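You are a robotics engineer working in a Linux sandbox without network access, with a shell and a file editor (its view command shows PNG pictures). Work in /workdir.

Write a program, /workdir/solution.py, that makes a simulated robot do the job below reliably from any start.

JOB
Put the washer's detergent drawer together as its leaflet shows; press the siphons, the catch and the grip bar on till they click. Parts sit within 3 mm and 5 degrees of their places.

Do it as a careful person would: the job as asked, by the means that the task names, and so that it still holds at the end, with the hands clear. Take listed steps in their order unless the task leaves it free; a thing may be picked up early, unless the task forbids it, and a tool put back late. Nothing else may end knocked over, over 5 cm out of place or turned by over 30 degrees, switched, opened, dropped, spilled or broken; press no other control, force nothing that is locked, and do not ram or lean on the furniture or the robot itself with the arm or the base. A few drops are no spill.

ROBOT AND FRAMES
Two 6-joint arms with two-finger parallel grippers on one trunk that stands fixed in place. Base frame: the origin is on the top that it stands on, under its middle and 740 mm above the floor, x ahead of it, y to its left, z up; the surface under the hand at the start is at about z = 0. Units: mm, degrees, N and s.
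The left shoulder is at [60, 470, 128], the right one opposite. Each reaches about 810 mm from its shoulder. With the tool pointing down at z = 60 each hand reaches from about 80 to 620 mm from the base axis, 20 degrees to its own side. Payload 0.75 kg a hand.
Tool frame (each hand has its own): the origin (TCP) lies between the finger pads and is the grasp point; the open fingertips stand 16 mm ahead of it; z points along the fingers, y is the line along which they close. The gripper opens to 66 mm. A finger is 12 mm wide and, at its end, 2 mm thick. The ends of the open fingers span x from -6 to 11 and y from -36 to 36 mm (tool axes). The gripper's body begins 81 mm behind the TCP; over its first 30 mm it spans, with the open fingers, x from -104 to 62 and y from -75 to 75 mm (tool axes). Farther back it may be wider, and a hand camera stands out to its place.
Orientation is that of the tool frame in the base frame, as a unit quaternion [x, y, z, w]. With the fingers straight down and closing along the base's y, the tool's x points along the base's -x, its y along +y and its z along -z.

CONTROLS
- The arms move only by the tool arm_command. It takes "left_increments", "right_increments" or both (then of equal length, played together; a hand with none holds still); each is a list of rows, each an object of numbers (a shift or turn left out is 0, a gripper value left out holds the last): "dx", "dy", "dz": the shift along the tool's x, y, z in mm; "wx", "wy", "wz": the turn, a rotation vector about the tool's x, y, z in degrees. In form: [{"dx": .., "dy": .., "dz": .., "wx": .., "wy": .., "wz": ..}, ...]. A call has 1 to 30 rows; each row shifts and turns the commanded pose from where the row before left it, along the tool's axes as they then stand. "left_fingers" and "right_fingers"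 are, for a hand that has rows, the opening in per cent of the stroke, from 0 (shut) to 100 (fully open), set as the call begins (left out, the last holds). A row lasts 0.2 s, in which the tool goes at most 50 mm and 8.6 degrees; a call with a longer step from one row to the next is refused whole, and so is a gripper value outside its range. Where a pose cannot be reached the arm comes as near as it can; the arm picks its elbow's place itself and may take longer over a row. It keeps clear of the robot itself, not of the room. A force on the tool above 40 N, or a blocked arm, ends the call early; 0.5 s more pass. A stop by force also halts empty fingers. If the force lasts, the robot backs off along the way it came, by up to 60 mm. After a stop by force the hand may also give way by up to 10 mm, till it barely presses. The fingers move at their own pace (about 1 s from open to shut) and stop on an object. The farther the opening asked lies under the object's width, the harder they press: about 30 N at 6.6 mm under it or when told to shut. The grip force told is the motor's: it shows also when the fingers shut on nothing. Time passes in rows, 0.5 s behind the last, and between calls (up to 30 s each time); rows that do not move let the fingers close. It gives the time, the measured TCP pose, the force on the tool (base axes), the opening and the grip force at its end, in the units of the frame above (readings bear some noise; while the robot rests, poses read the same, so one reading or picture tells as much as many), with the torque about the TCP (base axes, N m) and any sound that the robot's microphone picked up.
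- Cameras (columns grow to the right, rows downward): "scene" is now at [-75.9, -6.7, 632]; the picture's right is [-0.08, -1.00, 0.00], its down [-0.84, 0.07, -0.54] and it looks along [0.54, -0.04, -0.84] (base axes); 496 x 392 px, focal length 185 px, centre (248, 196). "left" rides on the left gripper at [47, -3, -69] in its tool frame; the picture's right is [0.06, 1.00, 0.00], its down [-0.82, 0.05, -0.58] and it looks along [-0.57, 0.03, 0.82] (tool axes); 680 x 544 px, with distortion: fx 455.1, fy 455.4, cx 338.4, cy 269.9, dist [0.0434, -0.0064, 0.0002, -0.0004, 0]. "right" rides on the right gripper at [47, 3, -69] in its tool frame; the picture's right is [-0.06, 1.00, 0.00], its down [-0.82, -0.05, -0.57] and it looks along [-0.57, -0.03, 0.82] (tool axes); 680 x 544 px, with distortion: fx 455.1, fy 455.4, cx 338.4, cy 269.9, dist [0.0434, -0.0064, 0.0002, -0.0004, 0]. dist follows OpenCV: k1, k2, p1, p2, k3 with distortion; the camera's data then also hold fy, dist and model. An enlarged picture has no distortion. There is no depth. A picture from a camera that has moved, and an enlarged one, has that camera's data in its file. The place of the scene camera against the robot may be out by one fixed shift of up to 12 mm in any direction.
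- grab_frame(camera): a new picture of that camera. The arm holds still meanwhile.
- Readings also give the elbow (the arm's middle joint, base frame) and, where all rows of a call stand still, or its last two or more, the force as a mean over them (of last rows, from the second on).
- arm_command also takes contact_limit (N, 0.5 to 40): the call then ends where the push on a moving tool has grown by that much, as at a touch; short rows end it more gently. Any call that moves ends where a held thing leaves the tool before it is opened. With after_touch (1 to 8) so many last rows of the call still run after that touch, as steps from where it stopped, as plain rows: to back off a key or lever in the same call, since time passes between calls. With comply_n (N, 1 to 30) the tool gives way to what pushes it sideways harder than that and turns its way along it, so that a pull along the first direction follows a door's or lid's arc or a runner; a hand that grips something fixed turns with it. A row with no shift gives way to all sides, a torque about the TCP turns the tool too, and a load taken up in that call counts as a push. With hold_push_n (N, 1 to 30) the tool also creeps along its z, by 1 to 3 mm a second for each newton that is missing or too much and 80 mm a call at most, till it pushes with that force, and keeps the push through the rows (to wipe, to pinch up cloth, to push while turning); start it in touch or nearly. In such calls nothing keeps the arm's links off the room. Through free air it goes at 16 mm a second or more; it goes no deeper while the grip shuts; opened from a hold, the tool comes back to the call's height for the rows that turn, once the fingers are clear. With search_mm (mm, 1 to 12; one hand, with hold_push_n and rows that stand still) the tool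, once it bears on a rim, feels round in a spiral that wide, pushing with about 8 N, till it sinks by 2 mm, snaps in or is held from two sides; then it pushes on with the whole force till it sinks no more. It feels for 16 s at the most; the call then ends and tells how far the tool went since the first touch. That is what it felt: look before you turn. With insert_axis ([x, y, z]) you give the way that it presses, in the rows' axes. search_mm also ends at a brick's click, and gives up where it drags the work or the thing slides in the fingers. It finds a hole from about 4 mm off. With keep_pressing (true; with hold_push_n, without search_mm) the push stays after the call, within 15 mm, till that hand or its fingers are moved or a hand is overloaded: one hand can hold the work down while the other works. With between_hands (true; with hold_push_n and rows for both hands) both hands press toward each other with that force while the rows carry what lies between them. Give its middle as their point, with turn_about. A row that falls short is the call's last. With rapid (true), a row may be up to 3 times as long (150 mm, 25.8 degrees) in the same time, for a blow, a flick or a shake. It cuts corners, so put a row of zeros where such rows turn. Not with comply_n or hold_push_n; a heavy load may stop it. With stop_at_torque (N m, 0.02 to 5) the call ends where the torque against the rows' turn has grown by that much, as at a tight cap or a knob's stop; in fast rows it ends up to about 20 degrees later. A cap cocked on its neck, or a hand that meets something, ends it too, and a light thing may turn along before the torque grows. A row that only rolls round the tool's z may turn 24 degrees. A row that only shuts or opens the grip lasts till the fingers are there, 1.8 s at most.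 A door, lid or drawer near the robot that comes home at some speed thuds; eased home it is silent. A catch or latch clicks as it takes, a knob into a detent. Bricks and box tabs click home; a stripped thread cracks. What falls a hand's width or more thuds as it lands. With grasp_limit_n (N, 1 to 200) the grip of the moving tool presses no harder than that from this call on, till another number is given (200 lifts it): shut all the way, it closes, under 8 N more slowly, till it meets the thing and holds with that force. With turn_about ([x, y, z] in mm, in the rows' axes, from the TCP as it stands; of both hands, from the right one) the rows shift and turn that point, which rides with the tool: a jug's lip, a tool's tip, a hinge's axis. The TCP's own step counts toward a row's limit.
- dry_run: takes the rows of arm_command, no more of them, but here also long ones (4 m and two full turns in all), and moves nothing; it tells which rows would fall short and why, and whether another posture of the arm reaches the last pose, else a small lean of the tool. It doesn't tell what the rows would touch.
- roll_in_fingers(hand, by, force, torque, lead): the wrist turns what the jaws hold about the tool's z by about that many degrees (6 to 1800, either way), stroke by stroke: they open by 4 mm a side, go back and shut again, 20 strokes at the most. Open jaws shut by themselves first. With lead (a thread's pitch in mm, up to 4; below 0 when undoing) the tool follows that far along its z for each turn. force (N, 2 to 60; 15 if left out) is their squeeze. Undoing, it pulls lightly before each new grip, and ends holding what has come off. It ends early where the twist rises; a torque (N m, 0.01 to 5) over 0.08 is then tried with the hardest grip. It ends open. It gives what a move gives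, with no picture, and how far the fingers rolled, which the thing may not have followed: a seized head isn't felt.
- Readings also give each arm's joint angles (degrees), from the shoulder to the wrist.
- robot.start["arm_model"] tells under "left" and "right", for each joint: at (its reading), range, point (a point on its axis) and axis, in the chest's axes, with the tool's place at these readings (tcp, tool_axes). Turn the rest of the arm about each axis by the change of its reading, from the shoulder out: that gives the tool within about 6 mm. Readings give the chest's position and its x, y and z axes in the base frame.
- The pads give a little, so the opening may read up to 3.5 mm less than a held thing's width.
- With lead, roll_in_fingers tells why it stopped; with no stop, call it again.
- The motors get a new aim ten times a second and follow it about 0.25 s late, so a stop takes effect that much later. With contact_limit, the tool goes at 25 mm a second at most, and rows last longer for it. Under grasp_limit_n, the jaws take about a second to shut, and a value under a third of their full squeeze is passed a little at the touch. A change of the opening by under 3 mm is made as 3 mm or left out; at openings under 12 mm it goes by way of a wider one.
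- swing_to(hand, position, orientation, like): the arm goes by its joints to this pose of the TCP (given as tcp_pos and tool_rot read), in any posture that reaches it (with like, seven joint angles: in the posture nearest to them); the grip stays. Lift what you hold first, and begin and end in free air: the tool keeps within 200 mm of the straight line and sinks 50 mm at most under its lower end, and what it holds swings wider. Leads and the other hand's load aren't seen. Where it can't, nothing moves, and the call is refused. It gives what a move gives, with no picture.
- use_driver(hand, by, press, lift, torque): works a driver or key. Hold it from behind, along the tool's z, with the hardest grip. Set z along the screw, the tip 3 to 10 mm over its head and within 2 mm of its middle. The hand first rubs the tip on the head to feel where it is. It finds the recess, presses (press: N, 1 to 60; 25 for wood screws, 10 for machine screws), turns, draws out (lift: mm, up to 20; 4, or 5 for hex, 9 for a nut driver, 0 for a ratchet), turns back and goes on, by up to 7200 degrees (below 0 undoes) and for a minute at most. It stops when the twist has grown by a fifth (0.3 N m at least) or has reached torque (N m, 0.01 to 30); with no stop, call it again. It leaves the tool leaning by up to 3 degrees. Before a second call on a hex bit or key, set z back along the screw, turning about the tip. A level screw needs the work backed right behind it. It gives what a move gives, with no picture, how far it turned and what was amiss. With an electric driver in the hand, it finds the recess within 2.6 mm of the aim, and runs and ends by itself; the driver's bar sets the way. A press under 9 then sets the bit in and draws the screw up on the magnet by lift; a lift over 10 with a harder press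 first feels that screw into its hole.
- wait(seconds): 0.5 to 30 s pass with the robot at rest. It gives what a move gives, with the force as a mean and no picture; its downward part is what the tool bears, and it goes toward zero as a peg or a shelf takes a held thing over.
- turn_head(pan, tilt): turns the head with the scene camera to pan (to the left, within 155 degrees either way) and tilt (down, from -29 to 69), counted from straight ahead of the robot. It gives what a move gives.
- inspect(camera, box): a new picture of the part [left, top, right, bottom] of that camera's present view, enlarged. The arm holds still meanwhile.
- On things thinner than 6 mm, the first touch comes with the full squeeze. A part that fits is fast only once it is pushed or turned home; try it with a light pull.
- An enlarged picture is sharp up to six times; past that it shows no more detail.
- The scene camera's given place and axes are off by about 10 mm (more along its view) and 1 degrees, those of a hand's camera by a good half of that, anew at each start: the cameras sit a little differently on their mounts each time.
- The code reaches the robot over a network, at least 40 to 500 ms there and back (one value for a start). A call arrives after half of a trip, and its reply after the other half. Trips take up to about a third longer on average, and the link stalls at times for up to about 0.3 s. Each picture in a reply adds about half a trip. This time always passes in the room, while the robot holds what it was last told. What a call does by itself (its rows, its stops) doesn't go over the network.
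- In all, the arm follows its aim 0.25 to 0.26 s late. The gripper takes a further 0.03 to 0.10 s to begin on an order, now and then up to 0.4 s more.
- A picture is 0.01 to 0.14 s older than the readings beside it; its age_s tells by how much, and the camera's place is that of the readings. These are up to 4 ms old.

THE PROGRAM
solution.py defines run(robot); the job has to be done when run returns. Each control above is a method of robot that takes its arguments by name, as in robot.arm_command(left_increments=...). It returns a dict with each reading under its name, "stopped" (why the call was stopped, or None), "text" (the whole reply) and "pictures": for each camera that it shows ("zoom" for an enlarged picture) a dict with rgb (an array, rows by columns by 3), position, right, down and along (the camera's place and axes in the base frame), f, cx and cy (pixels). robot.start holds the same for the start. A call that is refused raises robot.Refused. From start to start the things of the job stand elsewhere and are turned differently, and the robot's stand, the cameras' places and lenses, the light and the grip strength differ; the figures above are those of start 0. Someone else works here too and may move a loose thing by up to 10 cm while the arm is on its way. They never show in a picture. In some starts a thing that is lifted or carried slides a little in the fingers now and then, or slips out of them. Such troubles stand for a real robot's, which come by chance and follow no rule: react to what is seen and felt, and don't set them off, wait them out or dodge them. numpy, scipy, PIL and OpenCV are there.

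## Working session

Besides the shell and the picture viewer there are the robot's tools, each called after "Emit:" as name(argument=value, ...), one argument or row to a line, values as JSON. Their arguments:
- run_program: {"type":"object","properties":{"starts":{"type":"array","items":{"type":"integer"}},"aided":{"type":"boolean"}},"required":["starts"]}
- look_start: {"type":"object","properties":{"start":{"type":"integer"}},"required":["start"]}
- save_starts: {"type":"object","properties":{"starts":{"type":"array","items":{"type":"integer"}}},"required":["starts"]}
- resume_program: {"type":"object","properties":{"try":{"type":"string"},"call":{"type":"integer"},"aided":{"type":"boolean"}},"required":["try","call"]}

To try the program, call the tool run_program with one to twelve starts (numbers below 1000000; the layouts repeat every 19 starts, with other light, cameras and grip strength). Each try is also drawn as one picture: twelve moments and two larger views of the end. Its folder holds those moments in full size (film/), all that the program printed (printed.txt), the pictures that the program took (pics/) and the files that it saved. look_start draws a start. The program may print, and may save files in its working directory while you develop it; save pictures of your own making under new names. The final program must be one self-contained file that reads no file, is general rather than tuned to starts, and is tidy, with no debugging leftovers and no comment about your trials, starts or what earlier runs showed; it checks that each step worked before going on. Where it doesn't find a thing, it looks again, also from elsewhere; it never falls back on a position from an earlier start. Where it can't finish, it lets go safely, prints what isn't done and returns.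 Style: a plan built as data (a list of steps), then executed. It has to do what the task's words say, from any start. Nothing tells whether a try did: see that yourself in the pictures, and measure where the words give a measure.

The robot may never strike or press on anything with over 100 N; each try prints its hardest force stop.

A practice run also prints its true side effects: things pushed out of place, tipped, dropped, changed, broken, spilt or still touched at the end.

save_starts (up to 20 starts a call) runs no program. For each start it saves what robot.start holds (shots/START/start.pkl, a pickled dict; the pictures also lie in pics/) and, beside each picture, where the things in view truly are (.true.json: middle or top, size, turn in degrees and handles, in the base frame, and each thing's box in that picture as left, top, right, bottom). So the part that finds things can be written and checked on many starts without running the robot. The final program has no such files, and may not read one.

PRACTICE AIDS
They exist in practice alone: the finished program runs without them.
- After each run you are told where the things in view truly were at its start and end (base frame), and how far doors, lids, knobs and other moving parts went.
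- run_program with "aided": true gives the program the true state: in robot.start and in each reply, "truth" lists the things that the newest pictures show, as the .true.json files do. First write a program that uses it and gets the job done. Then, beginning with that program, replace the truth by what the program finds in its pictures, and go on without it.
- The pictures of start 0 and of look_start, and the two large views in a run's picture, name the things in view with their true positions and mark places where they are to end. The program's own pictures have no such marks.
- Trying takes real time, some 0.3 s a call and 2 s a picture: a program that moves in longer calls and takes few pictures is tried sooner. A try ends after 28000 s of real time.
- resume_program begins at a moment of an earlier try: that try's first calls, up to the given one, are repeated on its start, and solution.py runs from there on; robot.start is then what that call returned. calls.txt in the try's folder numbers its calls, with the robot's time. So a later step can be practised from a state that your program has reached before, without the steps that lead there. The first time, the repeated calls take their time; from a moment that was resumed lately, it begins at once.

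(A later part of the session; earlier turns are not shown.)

```bash
cd /workdir && cat dev/c_vision.py
```

```text
# ---------------------------------------------------------------- pictures and model fitting

# Each colour's hue (degrees), its half range, and its least saturation out of and in glare, after white balance.
HUES = {"blue": (212, 25, 0.30, 0.30), "green": (107, 32, 0.31, 0.17), "orange": (19.5, 12.5, 0.50, 0.40),
        "brown": (16.5, 12.5, 0.17, 0.17), "yellow": (50, 10, 0.56, 0.54)}
# The brightness from which on a pale colour counts, and how bluish it may look.
GREYS = {"white": (70, 90, 0.02), "grey": (25, 45, 0.1)}
DIRECTIONS = 8
WORK_AREA = ((-330, 300), (-580, 580))


def ramp(value, low, high):
    return np.clip((value - low) / (high - low), 0, 1)


def in_front(corners, near=20.0):
    """Points that span the piece of a convex body, in a camera's frame, that lies before the camera."""
    ahead, behind = corners[corners[:, 2] >= near], corners[corners[:, 2] < near][:, None]
    if not len(behind):
        return ahead
    cuts = ahead + (behind - ahead) * (ahead[:, 2:] - near) / (ahead - behind)[..., 2:]
    return np.r_[ahead, cuts.reshape(-1, 3)]


@dataclass(eq=False)
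class Thing:
    """Something on the table; its pose is in the world frame, and None while it is not found."""
    name: str
    shape: Shape
    colour: str = None
    pose: np.ndarray = None

    @property
    def middle(self):
        return apply(self.pose, self.shape.middle)


class View:
    """One undistorted picture, with the pose of its camera in the world frame."""

    def __init__(self, picture, pose, screens, balance):
        self.rgb = np.ascontiguousarray(picture["rgb"])
        self.f = float(picture["f"])
        self.centre = np.array([picture["cx"], picture["cy"]]) - 0.5
        self.size = np.array(self.rgb.shape[1::-1])
        self.pose = self.told = pose
        self.screens = screens
        self.balance = np.float32(balance)
        self.score = 1.0
        self.cache = {}

    @cached_property
    def smooth(self):
        return cv2.GaussianBlur(self.rgb.astype(np.float32), (0, 0), 1.0) * self.balance

    @property
    def middle(self):
        return self.pose[:3, 3]

    def forget(self):
        """Frees the memory of all that was worked out from the picture."""
        self.cache = {}
        for name in ("smooth", "contrast", "off_table"):
            self.__dict__.pop(name, None)

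    def project(self, points):
        local = apply(inv(self.pose), points)
        depth = np.maximum(local[..., 2], 1.0)
        return self.centre + self.f * local[..., :2] / depth[..., None], depth

    def inside(self, pixels, border=4):
        return ((pixels > border) & (pixels < self.size - 1 - border)).all(-1)

    def ground(self, pixel, height):
        """Where the ray through a pixel meets a level plane."""
        ray = self.pose[:3, :3] @ np.r_[(np.asarray(pixel) - self.centre) / self.f, 1]
        return self.middle + ray * (height - self.middle[2]) / min(ray[2], -1e-3)

    def tint(self, colour, glare=False):
        """How much each pixel looks like that colour, from 0 to 1."""
        if (colour, glare) not in self.cache:
            hue, saturation, value = cv2.split(cv2.cvtColor(self.smooth, cv2.COLOR_RGB2HSV))
            if colour in HUES:
                middle, half, *leasts = HUES[colour]
                away = np.abs((hue - middle + 180) % 360 - 180)
                like = ramp(away - half, 3, -3) * ramp(saturation - leasts[glare], -0.06, 0.06)
                like *= ramp(value, 6, 14)
            else:
                dark, light, bluish = GREYS[colour]
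                woody = (0.12 * ramp(value, 170, 120) + 0.2 * ramp(value, 100, 35)) * ramp(hue, 100, 70)
                glow = woody + bluish * ramp(np.abs(hue - 208), 40, 20)
                like = ramp(saturation - glow, 0.18, 0.11) * ramp(value, dark, light)
            self.cache[colour, glare] = like.astype(np.float32)
        return self.cache[colour, glare]

    @cached_property
    def contrast(self):
        """How sharply the brightness changes at each pixel, from 0 to 1."""
        level = np.log(self.smooth.mean(2) + 20)
        across, down = (cv2.Sobel(level, cv2.CV_32F, *order, scale=1 / 8) for order in ((1, 0), (0, 1)))
        return ramp(np.hypot(across, down), 0.025, 0.07)

    @cached_property
    def off_table(self):
        """The pixels that show something beyond the work area."""
        mask = np.ones(self.size[::-1], np.uint8)
        grid = np.stack(np.meshgrid(*(np.linspace(*span, 40) for span in WORK_AREA), [0, 60]), -1).reshape(-1, 3)
        pixels, depth = self.project(grid)
        hull = cv2.convexHull(pixels[depth > 40].astype(np.int32))
        return cv2.fillConvexPoly(mask, hull, 0)

    def ridges(self, shrink):
        """Edge strength for each direction, in a picture shrunk by a whole factor."""
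        if shrink not in self.cache:
            small = cv2.resize(self.smooth, None, fx=1 / shrink, fy=1 / shrink, interpolation=cv2.INTER_AREA)
            across, down = (cv2.Sobel(small, cv2.CV_32F, *order, scale=1 / 8) for order in ((1, 0), (0, 1)))
            xx, yy, xy = (across * across).mean(2), (down * down).mean(2), (across * down).mean(2)
            power = xx + yy
            strength = power / (power + 16) * np.sqrt(power / cv2.dilate(power + 1e-3, np.ones((3, 3))))
            twice = np.arctan2(2 * xy, xx - yy)
            maps = []
            for angle in np.arange(DIRECTIONS) * 2 * np.pi / DIRECTIONS:
                layer = (strength * np.maximum(np.cos(twice - angle), 0) ** 2).astype(np.float32)
                maps.append(cv2.GaussianBlur(layer, (0, 0), 0.7) - 0.5 * cv2.blur(layer, (11, 11)))
            self.cache[shrink] = np.array(maps)
        return self.cache[shrink]

    def hidden(self, points, things):
        """Which world points lie behind the robot or one of these things."""
        hidden = np.zeros(len(points), bool)
        local = apply(inv(self.pose), points)
        for screen in self.screens:
            hidden |= screen.hides(local)
        for thing in things:
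            back = inv(thing.pose)
            eye, open_ = apply(back, self.middle), np.flatnonzero(~hidden)
            own = apply(back, points[open_])
            near = thing.shape.bounds.hides(own, eye, 1.0)
            hidden[open_[near]] = thing.shape.hides(own[near], eye, 0.6)
        return hidden

    def samples(self, thing, others, step=6.0, most=900):
        """Rows of point, tangent and outward normal, in the thing's frame, along its visible edges."""
        eye = apply(inv(thing.pose), self.middle)
        points, rounding, tangents, outward = thing.shape.edges(eye)
        pixels, depth = self.project(apply(thing.pose, points))
        keep = np.flatnonzero(self.inside(pixels) & (depth > 20))
        if len(keep):
            stride = max(step * np.median(depth[keep]) / self.f / thing.shape.spacing, len(keep) / most, 1)
            keep = keep[np.arange(0, len(keep) - 0.5, stride).astype(int)]
            keep = keep[~thing.shape.hides(points[keep], eye)]
            keep = keep[~self.hidden(apply(thing.pose, points[keep]), [o for o in others if o is not thing])]
        return np.stack([points + rounding, tangents, outward], 1)[keep]

    def normals(self, pose, samples):
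        """Pixels of edge samples, the normals there (outward on an outline) and how well they show."""
        points = apply(pose, samples[:, 0])
        pixels, depth = self.project(points)
        along, out = (self.project(points + 0.1 * samples[:, i] @ pose[:3, :3].T)[0] - pixels for i in (1, 2))
        normals = unit(along)[:, ::-1] * [1, -1]
        normals[(normals * out).sum(1) < 0] *= -1
        return pixels, normals, ramp(np.linalg.norm(along, axis=1) * depth / (0.1 * self.f), 0.2, 0.4)

    def match(self, thing, samples, reach):
        """For each sample: its normal, how far off the likeliest edge lies along it, and its strength."""
        pixels, normals, shown = self.normals(thing.pose, samples)
        steps = np.arange(-int(reach) - 3, int(reach) + 4)
        line = (pixels[:, None] + steps[:, None] * normals[:, None]).astype(np.float32)
        sideways = (2.5 * normals[:, None, ::-1] * [1, -1]).astype(np.float32)
        profile = sum(cv2.remap(self.smooth, line + side * sideways, None, cv2.INTER_LINEAR,
                                borderMode=cv2.BORDER_REPLICATE) for side in (-1, 0, 1)) / 3
        slope = np.sqrt(((profile[:, 3:-1] - profile[:, 1:-3]) ** 2).mean(2)) / 2
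        before, middle, after = slope[:, :-2], slope[:, 1:-1], slope[:, 2:]
        strength = middle ** 2 / (middle ** 2 + 2.5 ** 2) * ((middle >= before) & (middle > after))
        rim, offsets = np.abs(samples[:, 2]).sum(1) > 0, steps[3:-3]
        likely = np.exp(-0.5 * (offsets / (0.6 * reach)) ** 2)
        if thing.colour in {*HUES, *GREYS}:
            tint = cv2.remap(self.tint(thing.colour, glare=True), line, None, cv2.INTER_LINEAR)
            inner, outer = np.maximum(tint[:, :-6], tint[:, 1:-5]), tint[:, 6:]
            own = np.where(rim[:, None], inner, np.minimum(inner, outer))
            strength, likely = strength * (0.1 + 0.9 * own), likely * (1 - 0.5 * outer * rim[:, None])
        best = (strength * likely).argmax(1)
        index = np.arange(len(best)), best
        curve = np.minimum(before[index] - 2 * middle[index] + after[index], -1e-6)
        offset = offsets[best] + np.clip(0.5 * (before[index] - after[index]) / curve, -0.5, 0.5)
        return normals, offset, strength[index] * shown, np.where(rim, 1.0, 0.5) * shown

    def gradient(self, points, normals):
        """How many pixels along its normal each point moves for a millimetre along the world's axes."""
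        local = apply(inv(self.pose), points)
        rows = np.c_[normals, -(normals * local[:, :2]).sum(1) / local[:, 2]] * self.f / local[:, 2:]
        return rows @ self.pose[:3, :3].T, float(np.median(self.f / local[:, 2]))

    def silhouette(self, shape, pose, scale=1.0, corner=(0, 0), size=None):
        """The mask of a shape in the picture, or in a scaled cut from it."""
        size = self.size if size is None else size
        mask = np.zeros((int(size[1]), int(size[0])), np.uint8)
        for hull in map(in_front, np.split(apply(inv(self.pose) @ pose, shape.corners), shape.splits)):
            if len(hull):
                pixels = (self.centre + self.f * hull[:, :2] / hull[:, 2:] - corner + 0.5) * scale - 0.5
                cv2.fillConvexPoly(mask, cv2.convexHull((pixels * 8).round().astype(np.int32)), 1, shift=3)
        return mask

    def robot_mask(self):
        if "robot" not in self.cache:
            grid = np.stack(np.meshgrid(*(np.arange(2, side, 4) for side in self.size)), -1)
            rays = np.c_[(grid.reshape(-1, 2) - self.centre) / self.f, np.ones(grid.size // 2)]
            mask = np.any([screen.hides(rays * 900) for screen in self.screens], 0).reshape(grid.shape[:2])
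            mask = cv2.dilate(mask.astype(np.uint8), np.ones((3, 3)))
            self.cache["robot"] = cv2.resize(mask, tuple(self.size.tolist()), interpolation=cv2.INTER_NEAREST)
        return self.cache["robot"]


def doubt(shift, turn):
    """The covariance of a pose that is known to so many mm and degrees."""
    return np.diag(np.r_[np.broadcast_to(shift, 3), np.broadcast_to(turn, 3)].astype(float) ** 2)


@dataclass
class Fit:
    """The share of each (view, thing)'s edges that the picture bears out, and what doubt is left."""
    support: dict
    counts: dict
    covariance: dict

    def score(self, *members):
        pairs = [pair for pair in self.support if all(member in pair for member in members)]
        return sum(self.support[p] * self.counts[p] for p in pairs) / (sum(self.counts[p] for p in pairs) + 8)


def expectations(priors, slots, riders):
    """The normal equations that draw each item toward its expected pose."""
    matrix, vector = np.zeros((6 * len(slots),) * 2), np.zeros(6 * len(slots))
    for item, (expected, covariance) in priors.items():
        rows = np.eye(len(vector))[slots[item]]
        if item in riders:
            expected = riders[item].pose @ expected
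            rows[:, slots[riders[item]]] = -carried(riders[item].middle, item.middle)
        weighted = rows.T @ np.linalg.inv(covariance)
        matrix += weighted @ rows
        vector += weighted @ twist_between(item.pose, expected, item.middle)
    return matrix, vector


def fit(pairs, priors, others, reaches=(8, 6, 4, 3, 2.5), riders=()):
    """Moves the views and things in `priors` (each with its expected pose and covariance) till the
    edges of the (view, thing) pairs lie on those in the pictures. `others` may hide them.
    `riders` maps a thing to the view or thing in whose frame its expected pose is given."""
    slots = {item: slice(6 * i, 6 * i + 6) for i, item in enumerate(priors)}
    samples, result = {}, Fit({}, {}, {})
    for round_, reach in enumerate(reaches):
        blocks = []
        for view, thing in pairs:
            if round_ % 3 == 0:
                samples[view, thing] = view.samples(thing, others, 6 if round_ else 8)
            found = samples[view, thing]
            if len(found) < 4:
                continue
            normals, offset, strength, worth = view.match(thing, found, reach)
            points = apply(thing.pose, found[:, 0])
            gradient, scale = view.gradient(points, normals)
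            rows = np.zeros((len(found), 6 * len(priors)))
            for item, sign in ((thing, 1), (view, -1)):
                if item in slots:
                    rows[:, slots[item]] = sign * np.c_[gradient, np.radians(np.cross(points - item.middle, gradient))]
            noise = float(np.hypot(0.5, 0.12 * scale))
            blocks.append((rows, offset, strength * worth * min(1, 60 / len(found) + 0.1) / noise ** 2, noise))
            hits = np.minimum(1.3 * strength, 1) * np.exp(-0.5 * (offset / (1.6 * noise + 0.4)) ** 2)
            result.support[view, thing] = float(hits @ worth / (worth.sum() + 1e-6))
            result.counts[view, thing] = len(found)
        step, expected = np.zeros(6 * len(priors)), expectations(priors, slots, riders)
        for tighten in (2.5, 3.5, 4.5):
            matrix, vector = expected
            for rows, offset, weight, noise in blocks:
                width = max(reach / tighten, 1.3 * noise)
                weight = weight * min(1, (2 * noise / width) ** 2) / (1 + ((offset - rows @ step) / width) ** 2) ** 1.5
                matrix = matrix + rows.T @ (rows * weight[:, None])
                vector = vector + rows.T @ (weight * offset)
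            step = np.linalg.solve(matrix, vector)
        for item, slot in slots.items():
            item.pose = nudged(item.pose, step[slot], item.middle)
    covariance = np.linalg.inv(matrix)
    result.covariance = {item: covariance[slot, slot] for item, slot in slots.items()}
    return result


def fit_widely(pairs, priors, others, riders, groups):
    """Like `fit`. Where the pictures bear out a group of views and things poorly, it tries again with that
    group shifted to all sides by each of its distances."""
    def attempt(poses):
        for item, pose in poses.items():
            item.pose = pose
        return fit(pairs, priors, others, (5, 4, 3), riders), {item: item.pose for item in priors}

    best, poses = attempt({})
    pairs = list(best.support)
    for group, distances in groups:
        for distance, way in itertools.product(distances, (Y, -Y, X, -X)):
            across = [pair for pair in best.support if (pair[0] in group) != (pair[1] in group)]
            if any(best.support[pair] < 0.6 and best.counts[pair] > 50 for pair in across):
                trial = attempt({item: shifted(pose, distance * way * (item in group)) for item, pose in poses.items()})
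                if trial[0].score() > best.score() + 0.01:
                    best, poses = trial
    for item, pose in poses.items():
        item.pose = pose


def sweep(view, things, others, motions, reach, keep=3):
    """Tries rigid motions of the things, each with all shifts across the picture up to `reach` pixels.
    Returns the best few as (motion, shift in pixels)."""
    shrink = 2 if reach < 50 else 3 if reach < 110 else 4
    half = int(reach / shrink) + 1
    maps = np.pad(view.ridges(shrink), ((0, 0), (half, half), (half, half)))
    windows = np.lib.stride_tricks.sliding_window_view(maps, (2 * half + 1,) * 2, (1, 2))
    found = [view.samples(thing, others, 8, 500) for thing in things]
    world = np.concatenate([np.stack([apply(t.pose, s[:, 0]), s[:, 1] @ t.pose[:3, :3].T, 0 * s[:, 2]], 1)
                            for t, s in zip(things, found)])
    world = world[::1 + len(world) // 350]
    if len(world) < 8:
        return []
    offsets = np.arange(-half, half + 1)
    nearness = 1 - 0.12 * (offsets[:, None] ** 2 + offsets ** 2) / half ** 2
    peaks = []
    for motion in motions:
        pixels, normals, shown = view.normals(motion, world)
        use = view.inside(pixels) & (shown > 0.5)
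        cells = ((pixels[use] + 0.5) / shrink).astype(int)
        bins = (np.arctan2(normals[use, 1], normals[use, 0]) / np.pi * DIRECTIONS).round().astype(int) % DIRECTIONS
        share = 1 / np.sqrt(np.bincount(bins, minlength=DIRECTIONS)[bins] + 5.0)
        score = np.tensordot((share / (share.sum() + 1)).astype(np.float32),
                             windows[bins, cells[:, 1], cells[:, 0]], 1) * nearness
        for _ in range(2):
            row, column = np.unravel_index(score.argmax(), score.shape)
            peaks.append((score[row, column], motion, shrink * np.array([column - half, row - half], float)))
            score[max(row - 2, 0):row + 3, max(column - 2, 0):column + 3] = -1
    peaks.sort(key=lambda peak: -peak[0])
    chosen, seen = [], []
    for _, motion, shift in peaks:
        pixels = view.project(apply(motion, world[::8, 0]))[0] + shift
        if all(np.abs(pixels - other).mean() > 1.2 * shrink for other in seen):
            seen.append(pixels)
            chosen.append((motion, shift))
        if len(chosen) == keep:
            break
    return chosen


def pan(view, point, shift):
    """The turn about the camera that moves a point's image by so many pixels."""
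    pixel = view.project(point)[0]
    start, end = (unit(view.pose[:3, :3] @ np.r_[(p - view.centre) / view.f, 1]) for p in (pixel, pixel + shift))
    return nudged(np.eye(4), np.r_[0, 0, 0, np.degrees(np.cross(start, end))], view.middle)


def place_camera(view, landmarks, others, covariance, slides=(np.eye(4),)):
    """Finds a camera's pose from the landmarks in its picture, given the doubt about it and the motions
    that they may have made. Returns the fit."""
    expected = view.pose
    shift, turn = (float(np.sqrt(np.linalg.eigvalsh(part)[-1])) for part in (covariance[:3, :3], covariance[3:, 3:]))
    aim = view.ground(view.size / 2, 30)
    axis = unit(aim - view.middle)
    steps = int(turn / 0.6)
    motions = [nudged(slide, np.r_[0, 0, 0, axis * roll], aim)
               for roll in np.linspace(-2 * turn, 2 * turn, 2 * steps + 1) * (steps > 0) for slide in slides]
    reach = min(170, 2 * view.f * (np.radians(turn) + shift / norm(aim - view.middle)) + 6)
    starts = [inv(pan(view, aim, pixels) @ motion) @ expected
              for motion, pixels in sweep(view, landmarks, others, motions, reach, 2 + int(turn) + len(slides) // 4)]
    results = []
    for view.pose in starts or [expected]:
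        result = fit([(view, thing) for thing in landmarks], {view: (expected, covariance)}, others,
                     (14, 10, 8, 6, 4, 3, 2.5) if turn > 1.5 else (8, 6, 4, 3))
        results.append((result, view.pose))
    result, view.pose = max(results, key=lambda entry: entry[0].score(view))
    return result
```

```bash
cd /workdir && cat dev/f_parts.py dev/j_plan.py dev/devtail.txt dev/full.txt dev/mk.sh
```

```text
# ---------------------------------------------------------------- the parts and how to find them

# A grasp with this penalty or more is too weak to fit a part by; it only serves to set the part down anew.
REGRASP_ONLY = 5.0
# How far a fitted part may be off its seat, and the thickness of the walls, whose two edges look alike.
PLAY, WALL = doubt((0.7, 0.5, 0.2), (0.4, 0.4, 0.6)), 3.0
ABOUT_FACE = frame(axes=rot_z(180))


@dataclass(eq=False)
class Part(Thing):
    """A part to be fitted. `ups` are the directions in it that can point up while it rests, `stands` those
    with which it may be set down, `turns` the turns about its z that leave it alike, and `grasps` the
    ways to hold it: the tool's pose in it, the width held and a penalty."""
    ups: list = field(default_factory=list)
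    stands: list = field(default_factory=list)
    turns: tuple = (0, 180)
    grasps: list = field(default_factory=list)
    tried: list = field(default_factory=list)
    sightings: list = field(default_factory=list)
    score: float = 0.0
    last_seen: tuple = (0, 0, 0)
    on_body: np.ndarray = None
    clicked: bool = False

    def lose(self):
        self.pose, self.score, self.sightings = None, 0.0, []


def pinches(point, closing, width, leans, aheads=(6,), penalty=0.0, unleaned=-UP):
    """Grasps round a point that lies `ahead` of the TCP, the fingers leaning about the closing axis."""
    grasps = []
    for lean, flip, ahead in itertools.product(leans, SIGNS, aheads):
        along = rot(closing * lean) @ unleaned
        axes = np.stack([np.cross(closing * flip, along), closing * flip, along], 1)
        grasps.append((frame(point - axes @ [TIP[0], 0, ahead], axes), width, penalty + 0.25 * (ahead - aheads[0])))
    return grasps


def leaning(angle):
    return rot_y(angle) @ UP


def make_parts():
    gentle, steep = range(-40, 41, 10), range(-60, 61, 10)
    parts = [Part("long divider", long_divider_shape(), "grey", ups=[UP, X, -X], turns=(0,),
                  grasps=pinches([0, 0, 38], X, 3, gentle))]
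    for name, colour in (("liquid flap", "yellow"), ("short divider", "grey")):
        parts.append(Part(name, plate_shape(), colour, ups=[UP, Y],
                          grasps=pinches([0, 0, 52], Y, 3, steep) + pinches([0, 0, 56], X, 24, steep, (10,), 4)))
    for use, colour, length in (("softener", "blue", 80), ("bleach", "green", 60)):
        parts.append(Part(use + " cup", cup_shape(length), colour, ups=[UP, X, -UP], stands=[UP, X],
                          grasps=pinches([0, length / 2 - 1.5, 51], Y, 3, steep)))
        parts.append(Part(use + " siphon", siphon_shape(), colour, ups=[leaning(80), leaning(110), UP, -UP],
                          stands=[leaning(80)], turns=tuple(range(0, 360, 15)),
                          grasps=pinches([0, 0, 46], Y, 16, range(0, 101, 10), (10, 13))
                          + pinches([0, 0, 22], Y, 17, range(70, 181, 22), (9,), 1)))
    parts.append(Part("release catch", catch_shape(), "orange", ups=[X, Y, UP, -UP], stands=[X, Y, UP],
                      grasps=pinches([0, 0, 18.6], Y, 32, range(0, 101, 10), (8, 11, 14, 17))
                      + pinches([0, 0, 18.6], X, 18, range(0, 101, 10), (8, 11), 0.5)
                      + pinches([0, 0, 16], Y, 32, range(120, 181, 15), (10, 13), 1)
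                      + pinches([0, 0, 6], Y, 23, range(90, 181, 15), (11, 14), 1)
                      + pinches([0, 0, 12], UP, 24, range(0, 151, 30), (11, 14, 17), 1.5, X)))
    grasps, face_up = pinches([0, 0, 60], Y, 14, gentle, (10, 12)), unit(Y - 0.19 * UP)
    for side in SIGNS:
        grasps += pinches([47.25 * side, -13.7, 33], X, 9.5, (45, 60, 75, 90), (11, 13), REGRASP_ONLY)
        for way in SIGNS:
            grasps += pinches([30 * side, -1.2 * way, 72.5], X, 6, way * np.array([40, 50, 62, 75]), (13,), REGRASP_ONLY + 1)
    parts.append(Part("front panel", panel_shape(), "white", ups=[UP, -Y, face_up, Y], stands=[UP, -Y, face_up],
                      turns=(0,), grasps=grasps))
    parts.append(Part("grip bar", bar_shape(), "brown", ups=[UP], stands=[UP], grasps=[
        grasp for x in (0, -14, 14, -28, 28) for grasp in pinches([x, 0, 9.5], Y, 16, gentle, (10, 12, 14), abs(x) / 4.5)]))
    return {part.name: part for part in parts}


def ground_height(points):
    spots = points[..., None, :2]
    over = ((spots > GROUND.boxes[:, :2]) & (spots < GROUND.boxes[:, 3:5])).all(-1)
    return (over * GROUND.boxes[:, 5]).max(-1)


def resting(shape, up, yaw, spot):
    """The pose of a shape that rests with that direction up and its middle over a spot, tilted if one
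    end of it lies on the board's edge."""
    tip = unit(np.cross(up, UP)) if abs(up[2]) < 0.99 else X
    axes = rot_z(yaw) @ rot(tip * angle_between(up, UP))
    point = np.r_[spot[:2], 0] - axes @ shape.middle
    point[2] = ground_height(np.asarray(spot)) - (shape.corners @ axes[2]).min()
    points = apply(frame(point, axes), shape.skin(6))
    depths = ground_height(points) - points[:, 2]
    if depths.max() < 3:
        return frame(point, axes)
    inward = -np.sign(spot[1]) * Y if BOARD_X[0] < spot[0] < BOARD_X[1] else -np.sign(spot[0]) * X
    pivot = min(points[points[:, 2] < points[:, 2].min() + 1], key=lambda foot: foot @ inward)
    slope = min(0.3, (depths / np.maximum((points - pivot) @ inward, 1)).max())
    return nudged(frame(point, axes), np.r_[0, 0, 0, np.degrees(slope) * np.cross(inward, UP)], pivot)


def colour_masks(view, part, known):
    """Where the picture shows the part's colour, and where it can't tell whether the part is there."""
    blind = view.robot_mask() | view.off_table
    for thing in known:
        if thing is not part and thing.colour in ("any", *(GREYS if part.colour in GREYS else [part.colour])):
            blind |= cv2.dilate(view.silhouette(thing.shape, thing.pose), np.ones((7, 7)))
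    mask = (view.tint(part.colour) > 0.5).astype(np.uint8) & (1 - blind)
    return cv2.morphologyEx(mask, cv2.MORPH_OPEN, np.ones((3, 3))), blind


def overlap(view, part, mask, blind):
    """How well the part's silhouette agrees with the patch of its colour, from 0 to 1."""
    own = view.silhouette(part.shape, part.pose)
    whole = own.sum() + 1.0
    around = cv2.dilate(own, np.ones((2 + int(np.sqrt(whole) / 2),) * 2))
    return (own & mask).sum() / max(((own | around & mask) & (1 - blind)).sum(), 0.6 * whole)


def explained(view, part, known):
    """The share of the edges seen inside the part's silhouette that it or a rack accounts for."""
    inner = cv2.erode(view.silhouette(part.shape, part.pose) & (1 - view.robot_mask()), np.ones((7, 7)))
    drawn = np.zeros_like(inner)
    for thing in [part] + [thing for thing in known if thing.name == "board" and part.name in RACKS]:
        pixels = view.project(apply(thing.pose, view.samples(thing, known, 2, 4000)[:, 0]))[0].round().astype(int)
        drawn[np.clip(pixels[:, 1], 0, view.size[1] - 1), np.clip(pixels[:, 0], 0, view.size[0] - 1)] = 1
    seen, slack = view.contrast * inner, 0.02 * inner.sum() + 1
    return ((seen * cv2.dilate(drawn, np.ones((5, 5)))).sum() + slack) / (seen.sum() + slack)


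def guesses(view, part, mask, blind):
    """Resting poses whose silhouettes match a patch of the part's colour, the best first."""
    found, stride = [], 6 if part.shape.radius > 70 else 10
    _, _, stats, centres = cv2.connectedComponentsWithStats(mask)
    for (left, top, width, height, area), centre in zip(stats[1:], centres[1:]):
        spot = view.ground(centre, 25)
        size = view.f * part.shape.radius / norm(spot - view.middle)
        if area < 0.12 * size ** 2 or not all(low < value < high for value, (low, high) in zip(spot, WORK_AREA)):
            continue
        scale, half = 30 / size, 42
        corner = np.array([left, top]) - 1.7 * size
        cut = (int((width + 3.4 * size) * scale), int((height + 3.4 * size) * scale))
        shrink = np.c_[np.eye(2) * scale, (0.5 - corner) * scale - 0.5]
        seen, clear = (cv2.warpAffine(layer.astype(np.float32), shrink, cut) for layer in (mask, 1 - blind))
        for rank, up in enumerate(part.ups):
            for yaw in range(0, 180 if abs(up[2]) > 0.99 and len(part.turns) > 1 else 360, stride):
                level = apply(resting(part.shape, up, yaw, spot), part.shape.middle)[2]
                pose = resting(part.shape, up, yaw, view.ground(centre, level))
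                own = view.silhouette(part.shape, pose, scale, centre - half / scale, (2 * half, 2 * half))
                band = cv2.dilate(own, np.ones((11, 11))) - own
                both, shown, beside = (cv2.matchTemplate(layer, template.astype(np.float32), cv2.TM_CCORR)
                                       for layer, template in ((seen, own), (clear, own), (seen, band)))
                score = both / (np.maximum(shown, 0.7 * own.sum()) + beside + 1)
                cell = np.unravel_index(score.argmax(), score.shape)
                pixel = corner + (np.array(cell[::-1]) + half) / scale
                found.append((score[cell], rank, resting(part.shape, up, yaw, view.ground(pixel, level))))
    return sorted(found, key=lambda guess: 0.02 * guess[1] - guess[0])


def alike(part, first, second, shift, turn):
    """Whether two poses of a part differ by no more than that, its symmetry allowed for."""
    near = norm(apply(first, part.shape.middle) - apply(second, part.shape.middle)) <= shift
    return near and norm(rotvec(inv(first) @ nearest_twin(part, second, first))) <= turn


def nearest_twin(part, pose, like):
    """Of the poses in which the part looks the same as in this one, the one nearest to another."""
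    if len(part.turns) > 2:
        spin = np.cross(like[:3, 2], pose[:3, 2])
        return frame(pose[:3, 3], rot(unit(spin) * angle_between(like[:3, 2], pose[:3, 2])) @ like[:3, :3])
    twins = [pose @ frame(axes=rot_z(turn)) for turn in part.turns]
    return max(twins, key=lambda twin: np.trace(twin[:3, :3].T @ like[:3, :3]))


def refine(views, part, known, covariance, reach=5.0):
    """Fits a loose part to pictures from up to `reach` mm off, and once more on the ground if that sinks it.
    The last picture's camera is the one trusted."""
    pairs, cameras = [(view, part) for view in views], {view: (view.pose, ARM_SCATTER) for view in views[:-1]}
    reach = np.clip(reach * views[-1].f / norm(part.middle - views[-1].middle), 6, 20)
    reaches = reach, 0.7 * reach, 0.5 * reach, 5, 4, 3, 2.5
    result = fit(pairs, {part: (part.pose, covariance), **cameras}, known, reaches)
    sunk = -GROUND.distance(apply(part.pose, part.shape.skin(6))).min()
    if sunk > 1.2:
        part.pose = shifted(part.pose, sunk * UP)
        result = fit(pairs, {part: (part.pose, doubt((5, 5, 0.1), (1, 1, 3))), **cameras}, known, reaches)
    for view in cameras:
        view.pose = cameras[view][0]
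    return result


def best_fit(views, part, known, starts, prior, hops=()):
    """Fits a part to pictures from each of these poses, and then from the best find shifted by each hop.
    Leaves it in the best pose and returns its score."""
    best = 0.0, starts[0]
    for start, hop in [(start, None) for start in starts] + [(None, hop) for hop in hops]:
        part.pose = start if hop is None else shifted(best[1], hop)
        result = fit([(view, part) for view in views], {part: prior}, known, (10, 8, 6, 4, 3, 2.5))
        best = max(best, (result.score(part), part.pose), key=lambda entry: entry[0])
    score, part.pose = best
    return score


def fit_seated(views, part, known, seat):
    """Fits a part that is taken to sit in this seat, within its play, and returns its score."""
    return best_fit(views, part, known, [shifted(seat, x * seat[:3, 0]) for x in (0, -1.2, 1.2)], (seat, PLAY))


def judge(views, part, known, masks):
    """Fits a loose part to pictures, from where it is taken to be, and tells how well they bear it out.
    In the drawer, which hides much of it, only its edges count."""
    result = refine(views, part, known, doubt((8, 8, 3), (5, 5, 12)))
    edges = min(result.score(view) for view in views)
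    body = next(thing for thing in known if thing.name == "drawer body")
    if body.shape.bounds.distance(apply(inv(body.pose), [part.middle]))[0] < 30:
        return edges + 0.06
    patches = np.array([overlap(view, part, *masks[view]) for view in views])
    details = np.array([explained(view, part, known) for view in views]) if len(part.ups) > 1 else patches
    return (0.4 * patches + 0.2 * details).max() + 0.4 * edges


def back_to_front(views, part, known):
    """Whether a part with a front and a back shows more of its edges if it is taken to face the other way."""
    others, lead = [thing for thing in known if thing is not part], 0.0
    for view, (sign, turn) in itertools.product(views * (len(part.turns) == 1), ((-1, np.eye(4)), (1, ABOUT_FACE))):
        probe = Thing("", part.shape, pose=part.pose @ turn)
        result = fit([(view, probe)], {probe: (probe.pose, doubt(1.5, 1))}, others, (5, 4, 3, 2.5))
        lead += sign * sum(result.counts[pair] * (result.support[pair] - 0.4) for pair in result.support)
    return lead > 0


def search(views, part, known, expected=False):
    """Looks for a loose part in the last of these pictures, and where it is expected, and checks each
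    find against all of them. Returns the best score and pose."""
    masks = {view: colour_masks(view, part, known) for view in views}
    before, best, tried = part.pose, (0.0, None), []
    for likeness, rank, pose in [(1, 0, before)] * expected + guesses(views[-1], part, *masks[views[-1]]):
        if len(tried) == 10 or likeness < max(0.45, 0.8 * best[0]):
            break
        if expected and best[0] > 0.5 and not alike(part, pose, before, 40, 180):
            continue
        if not any(alike(part, pose, other, 6, 22) for other in tried):
            tried.append(pose)
            part.pose = pose
            score = judge(views, part, known, masks) - 0.005 * rank
            best = max(best, (score, part.pose), key=lambda entry: entry[0])
    score, part.pose = best
    if score > 0.5 and back_to_front(views, part, known):
        part.pose = part.pose @ ABOUT_FACE
        best = judge(views, part, known, masks), part.pose
    part.pose = before
    return best


# ---------------------------------------------------------------- the plan

@dataclass(frozen=True)
class Step:
    """A part, what it goes on, its seat there, the heights over that seat of the edges that it has to
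    get past, and whether it is pressed on till it clicks."""
    part: str
    host: str
    seat: tuple
    lips: tuple
    clicks: bool = False


PLAN = [
    Step("long divider", "drawer body", (5, 0, 4), (48, 44)),
    Step("liquid flap", "drawer body", (-29.7, 45, 4), (48, 44)),
    Step("short divider", "drawer body", (-29.7, -45, 4), (48, 44)),
    Step("softener cup", "drawer body", (34.8, 68, 4), (48, 12)),
    Step("bleach cup", "drawer body", (34.8, -12, 4), (48, 12)),
    Step("softener siphon", "softener cup", (0, 0, 8.2), (30,), clicks=True),
    Step("bleach siphon", "bleach cup", (0, 0, 8.2), (30,), clicks=True),
    Step("release catch", "drawer body", (35, -85, 36), (12,), clicks=True),
    Step("front panel", "drawer body", (0, 144.5, 0), (52, 50)),
    Step("grip bar", "front panel", (0, 0, 66), (8,), clicks=True),
]
STEPS = {step.part: step for step in PLAN}
ATTEMPTS = 6


def fetch(bench, step):
    """Gets the step's part into a hand, held so that it can be fitted. Returns how it is to be left,
    or None if it turns out to sit in its place. A grip that has failed twice is given up for a new one."""
    part = bench.parts[step.part]
    for _ in range(5):
        if not any(arm.load for arm in bench.arms):
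            bench.locate(part)
            if seated(bench, step):
                return None
            seat = bench.find(step.host).pose @ frame(step.seat)
            bench.origin, bench.errand = choose_grasp(bench, part, seat, step.lips[0] + RISE)
            note("plan", part=part.name, hand=bench.origin.arm.hand, final=bench.errand.final, leans=[angle_between(w.tool[:3, 2], -UP) for w in (bench.origin, bench.errand)], width=bench.origin.width, joints=bench.origin.arm.solve(bench.errand.tool, 0))
            take(bench, part, bench.origin)
            if not engaged(bench, step):
                lift(bench, bench.origin.arm, LIFT)
        way = bench.errand
        if way.final and (way.tries > 0 or not part.stands):
            way.tries -= 1
            return way
        set_down(bench, bench.origin if way.final else way)
    raise Setback(f"the {part.name} can't be taken the right way")


def do_step(bench, step):
    if bench.body.score < 0.45:
        bench.find_body()
    part, way = bench.parts[step.part], fetch(bench, step)
    if way:
        Fitting(bench, step, way).carry_out()
    part.on_body = inv(bench.body.pose) @ part.pose


def recover(bench):
    """Gets both hands clear of the work after a setback."""
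    for arm in sorted(bench.arms, key=lambda arm: arm.load is None):
        with suppress(Setback):
            if bench.room(arm, arm.joints) < 8:
                arm.relax()
                lift(bench, arm, 15)
            if not arm.load and arm.gap < STROKE - 3:
                arm.set_gap(STROKE)


def persist(bench, action, *arguments):
    """Carries out an action, and takes it up afresh after each setback. Tells whether it was done."""
    for _ in range(ATTEMPTS):
        try:
            action(bench, *arguments)
            return True
        except (Setback, bench.robot.Refused, ValueError) as trouble:
            print(f"Setback: {trouble}.")
            note("SETBACK", why=trouble)
            recover(bench)
    return False


def withdraw(bench):
    """Puts what is still held back where it was taken from, and takes both arms aside."""
    if any(arm.load for arm in bench.arms):
        set_down(bench, bench.origin)
    for arm in sorted(bench.arms, key=lambda arm: -arm.tool()[2, 3]):
        bench.park(arm)


def run(robot):
    bench, steps = Bench(robot), list(PLAN)
    if persist(bench, Bench.survey):
        while steps and persist(bench, do_step, steps[0]):
            print(f"The {steps.pop(0).part} is in place.")
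    persist(bench, withdraw)
    print("Not done: " + ", ".join(step.part for step in steps) + "." if steps else "The drawer is put together.")


# ======== DEV ========
import pickle, time, sys, os, io, traceback
np.set_printoptions(precision=2, suppress=True, linewidth=200)
cv2.setNumThreads(1)
DEV = {'calls': 0, 'log': [], 'n': 0, 'f': None, 't': 0.0}
def say(*a):
    if DEV['f'] is None: DEV['f'] = open('dev.txt', 'w')
    print('[%d %.0fs]' % (DEV['calls'], DEV['t']), *a, file=DEV['f'], flush=True)
def fmt(v):
    if isinstance(v, (float, np.floating)): return '%.2f' % v
    if isinstance(v, np.ndarray): return '[' + ' '.join('%.1f' % x if abs(x) > 5 else '%.2f' % x for x in v.ravel()) + ']'
    if isinstance(v, (list, tuple)): return '(' + ' '.join(fmt(x) for x in v) + ')'
    return str(v)
def note(tag, view=None, things=(), **k):
    if view is not None:
        DEV['n'] += 1; tag = 'v%03d_%s' % (DEV['n'], tag)
        im = view.rgb.copy()
        for t in things:
            s = view.samples(t, DEV['bench'].things, 4, 2500)
            for u in view.project(apply(t.pose, s[:, 0]))[0]:
                cv2.circle(im, tuple((u * 16).round().astype(int)), 9, (255, 0, 0) if t.colour not in ('orange', 'brown') else (0, 255, 255), -1, cv2.LINE_AA, 4)
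        cv2.imwrite(tag + '.jpg', im[::-1, ::-1, ::-1], [cv2.IMWRITE_JPEG_QUALITY, 88])
    say(tag, ' '.join('%s=%s' % (a, fmt(b)) for a, b in k.items()))
class Spy:
    def __init__(s, robot): s.r = robot; s.start = robot.start; s.Refused = robot.Refused
    def __getattr__(s, name):
        f = getattr(s.r, name)
        def g(**k):
            r = f(**k); DEV['calls'] += 1; DEV['t'] = r.get('time_s', DEV['t'])
            b = DEV.get('bench')
            DEV['log'].append((DEV['calls'], name, k, {a: v for a, v in r.items() if a != 'pictures'}, b and [(a.aim, a.lag) for a in b.arms]))
            if r.get('stopped'): say('STOPPED', r['stopped'])
            if 'out of reach' in r.get('text', ''): say('STOPPED', [l for l in r['text'].split('\n') if 'out of reach' in l][0][55:])
            for l in r.get('text', '').split('\n'):
                if any(w in l.lower() for w in ('sound', 'click', 'thud', 'heard')): say('SOUND', l)
            return r
        return g
class Pick(pickle.Pickler):
    def persistent_id(s, o):
        if isinstance(o, Spy): return 'robot'
        if isinstance(o, type) and globals().get(o.__name__) is o and o.__name__ in OWN: return 'class ' + o.__name__
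    def reducer_override(s, o):
        if isinstance(o, View): o.forget()
        if type(o).__name__ in OWN and not isinstance(o, type): return blank, (type(o).__name__,), o.__dict__
        return NotImplemented
OWN = [n for n, v in list(globals().items()) if isinstance(v, type) and v.__module__ == __name__ and n not in ('Spy', 'Pick')]
def blank(name): return object.__new__(globals()[name])
Pick.persistent_id = lambda s, o: 'robot' if isinstance(o, Spy) else 'blank' if o is blank else None
class Unpick(pickle.Unpickler):
    def persistent_load(s, p): return blank if p == 'blank' else DEV['robot']
def checkpoint(bench, tag):
    say('CHECKPOINT', tag, 'call', DEV['calls'], 'cpu %.0f' % time.process_time())
    with open('ck_%s.pkl' % tag, 'wb') as f: Pick(f).dump((bench, DEV['calls'], DEV['n']))
    pickle.dump(DEV['log'], open('log.pkl', 'wb'))
def restore(path):
    bench, DEV['calls'], DEV['n'] = Unpick(open(path, 'rb')).load()
    fresh = make_parts()
    for n, p in bench.parts.items():
        for a in ('grasps', 'ups', 'turns', 'shape', 'stands'): setattr(p, a, getattr(fresh[n], a))
    DEV['bench'] = bench
    for p in bench.parts.values(): p.__dict__.setdefault('tried', [])
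    if 'fixtures' not in bench.__dict__:
        bench.fixtures = [Thing("camera pole", Shape(rods=[rod(45, (0, 700))]), "any")] + [Thing("arm mount", Shape(rods=[rod(120, (0, 16), x, y), rod(62, (16, 180), x, y)]), "any") for x, y, _ in map(shoulder, SIDES)]
        for f in bench.fixtures: f.pose = bench.pole.pose
    for a in bench.arms:
        a.__dict__.setdefault('hold', a.grip); a.__dict__.setdefault('clicked', False); a.__dict__.setdefault('held_gap', a.gap)
    for a in ('origin', 'errand'): bench.__dict__.setdefault(a, None)
    if bench.body.score == 0: bench.body.score = 1.0
    return bench
def steps_from(b, i, upto=10):
    for step in PLAN[i:upto]:
        say('STEP', step.part)
        ok = persist(b, do_step, step)
        if not ok: print('FAILED', step.part); say('FAILED', step.part); break
        checkpoint(b, step.part.replace(' ', '_'))
    persist(b, withdraw)
_insert = Fitting.insert
def _spy_insert(s): checkpoint(s.bench, 'held_%s_%d' % (s.part.name.replace(' ', '_'), DEV['calls'])); _insert(s)
Fitting.insert = _spy_insert
_init = Bench.__init__
def _spy_init(s, robot): _init(s, robot); DEV['bench'] = s
Bench.__init__ = _spy_init
def run(robot):
    DEV['robot'] = robot = Spy(robot)
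    try: dev_run(robot)
    except Exception: say(traceback.format_exc()); print(traceback.format_exc()[-700:])
    pickle.dump(DEV['log'], open('log.pkl', 'wb'))
def dev_run(robot):
    b = Bench(robot)
    if persist(b, Bench.survey):
        checkpoint(b, 'survey'); steps_from(b, 0)
#!/bin/bash
# usage: mk.sh experiment_file
cd /workdir; { echo "import os; os.environ['OPENBLAS_NUM_THREADS']='1'"; cat dev/[a-z]_*.py | sed 's/^def run(robot)/def real_run(robot)/'; cat dev/devtail.txt; cat $1; } > solution.py; python3 -c "import ast;ast.parse(open('/workdir/solution.py').read())"
```

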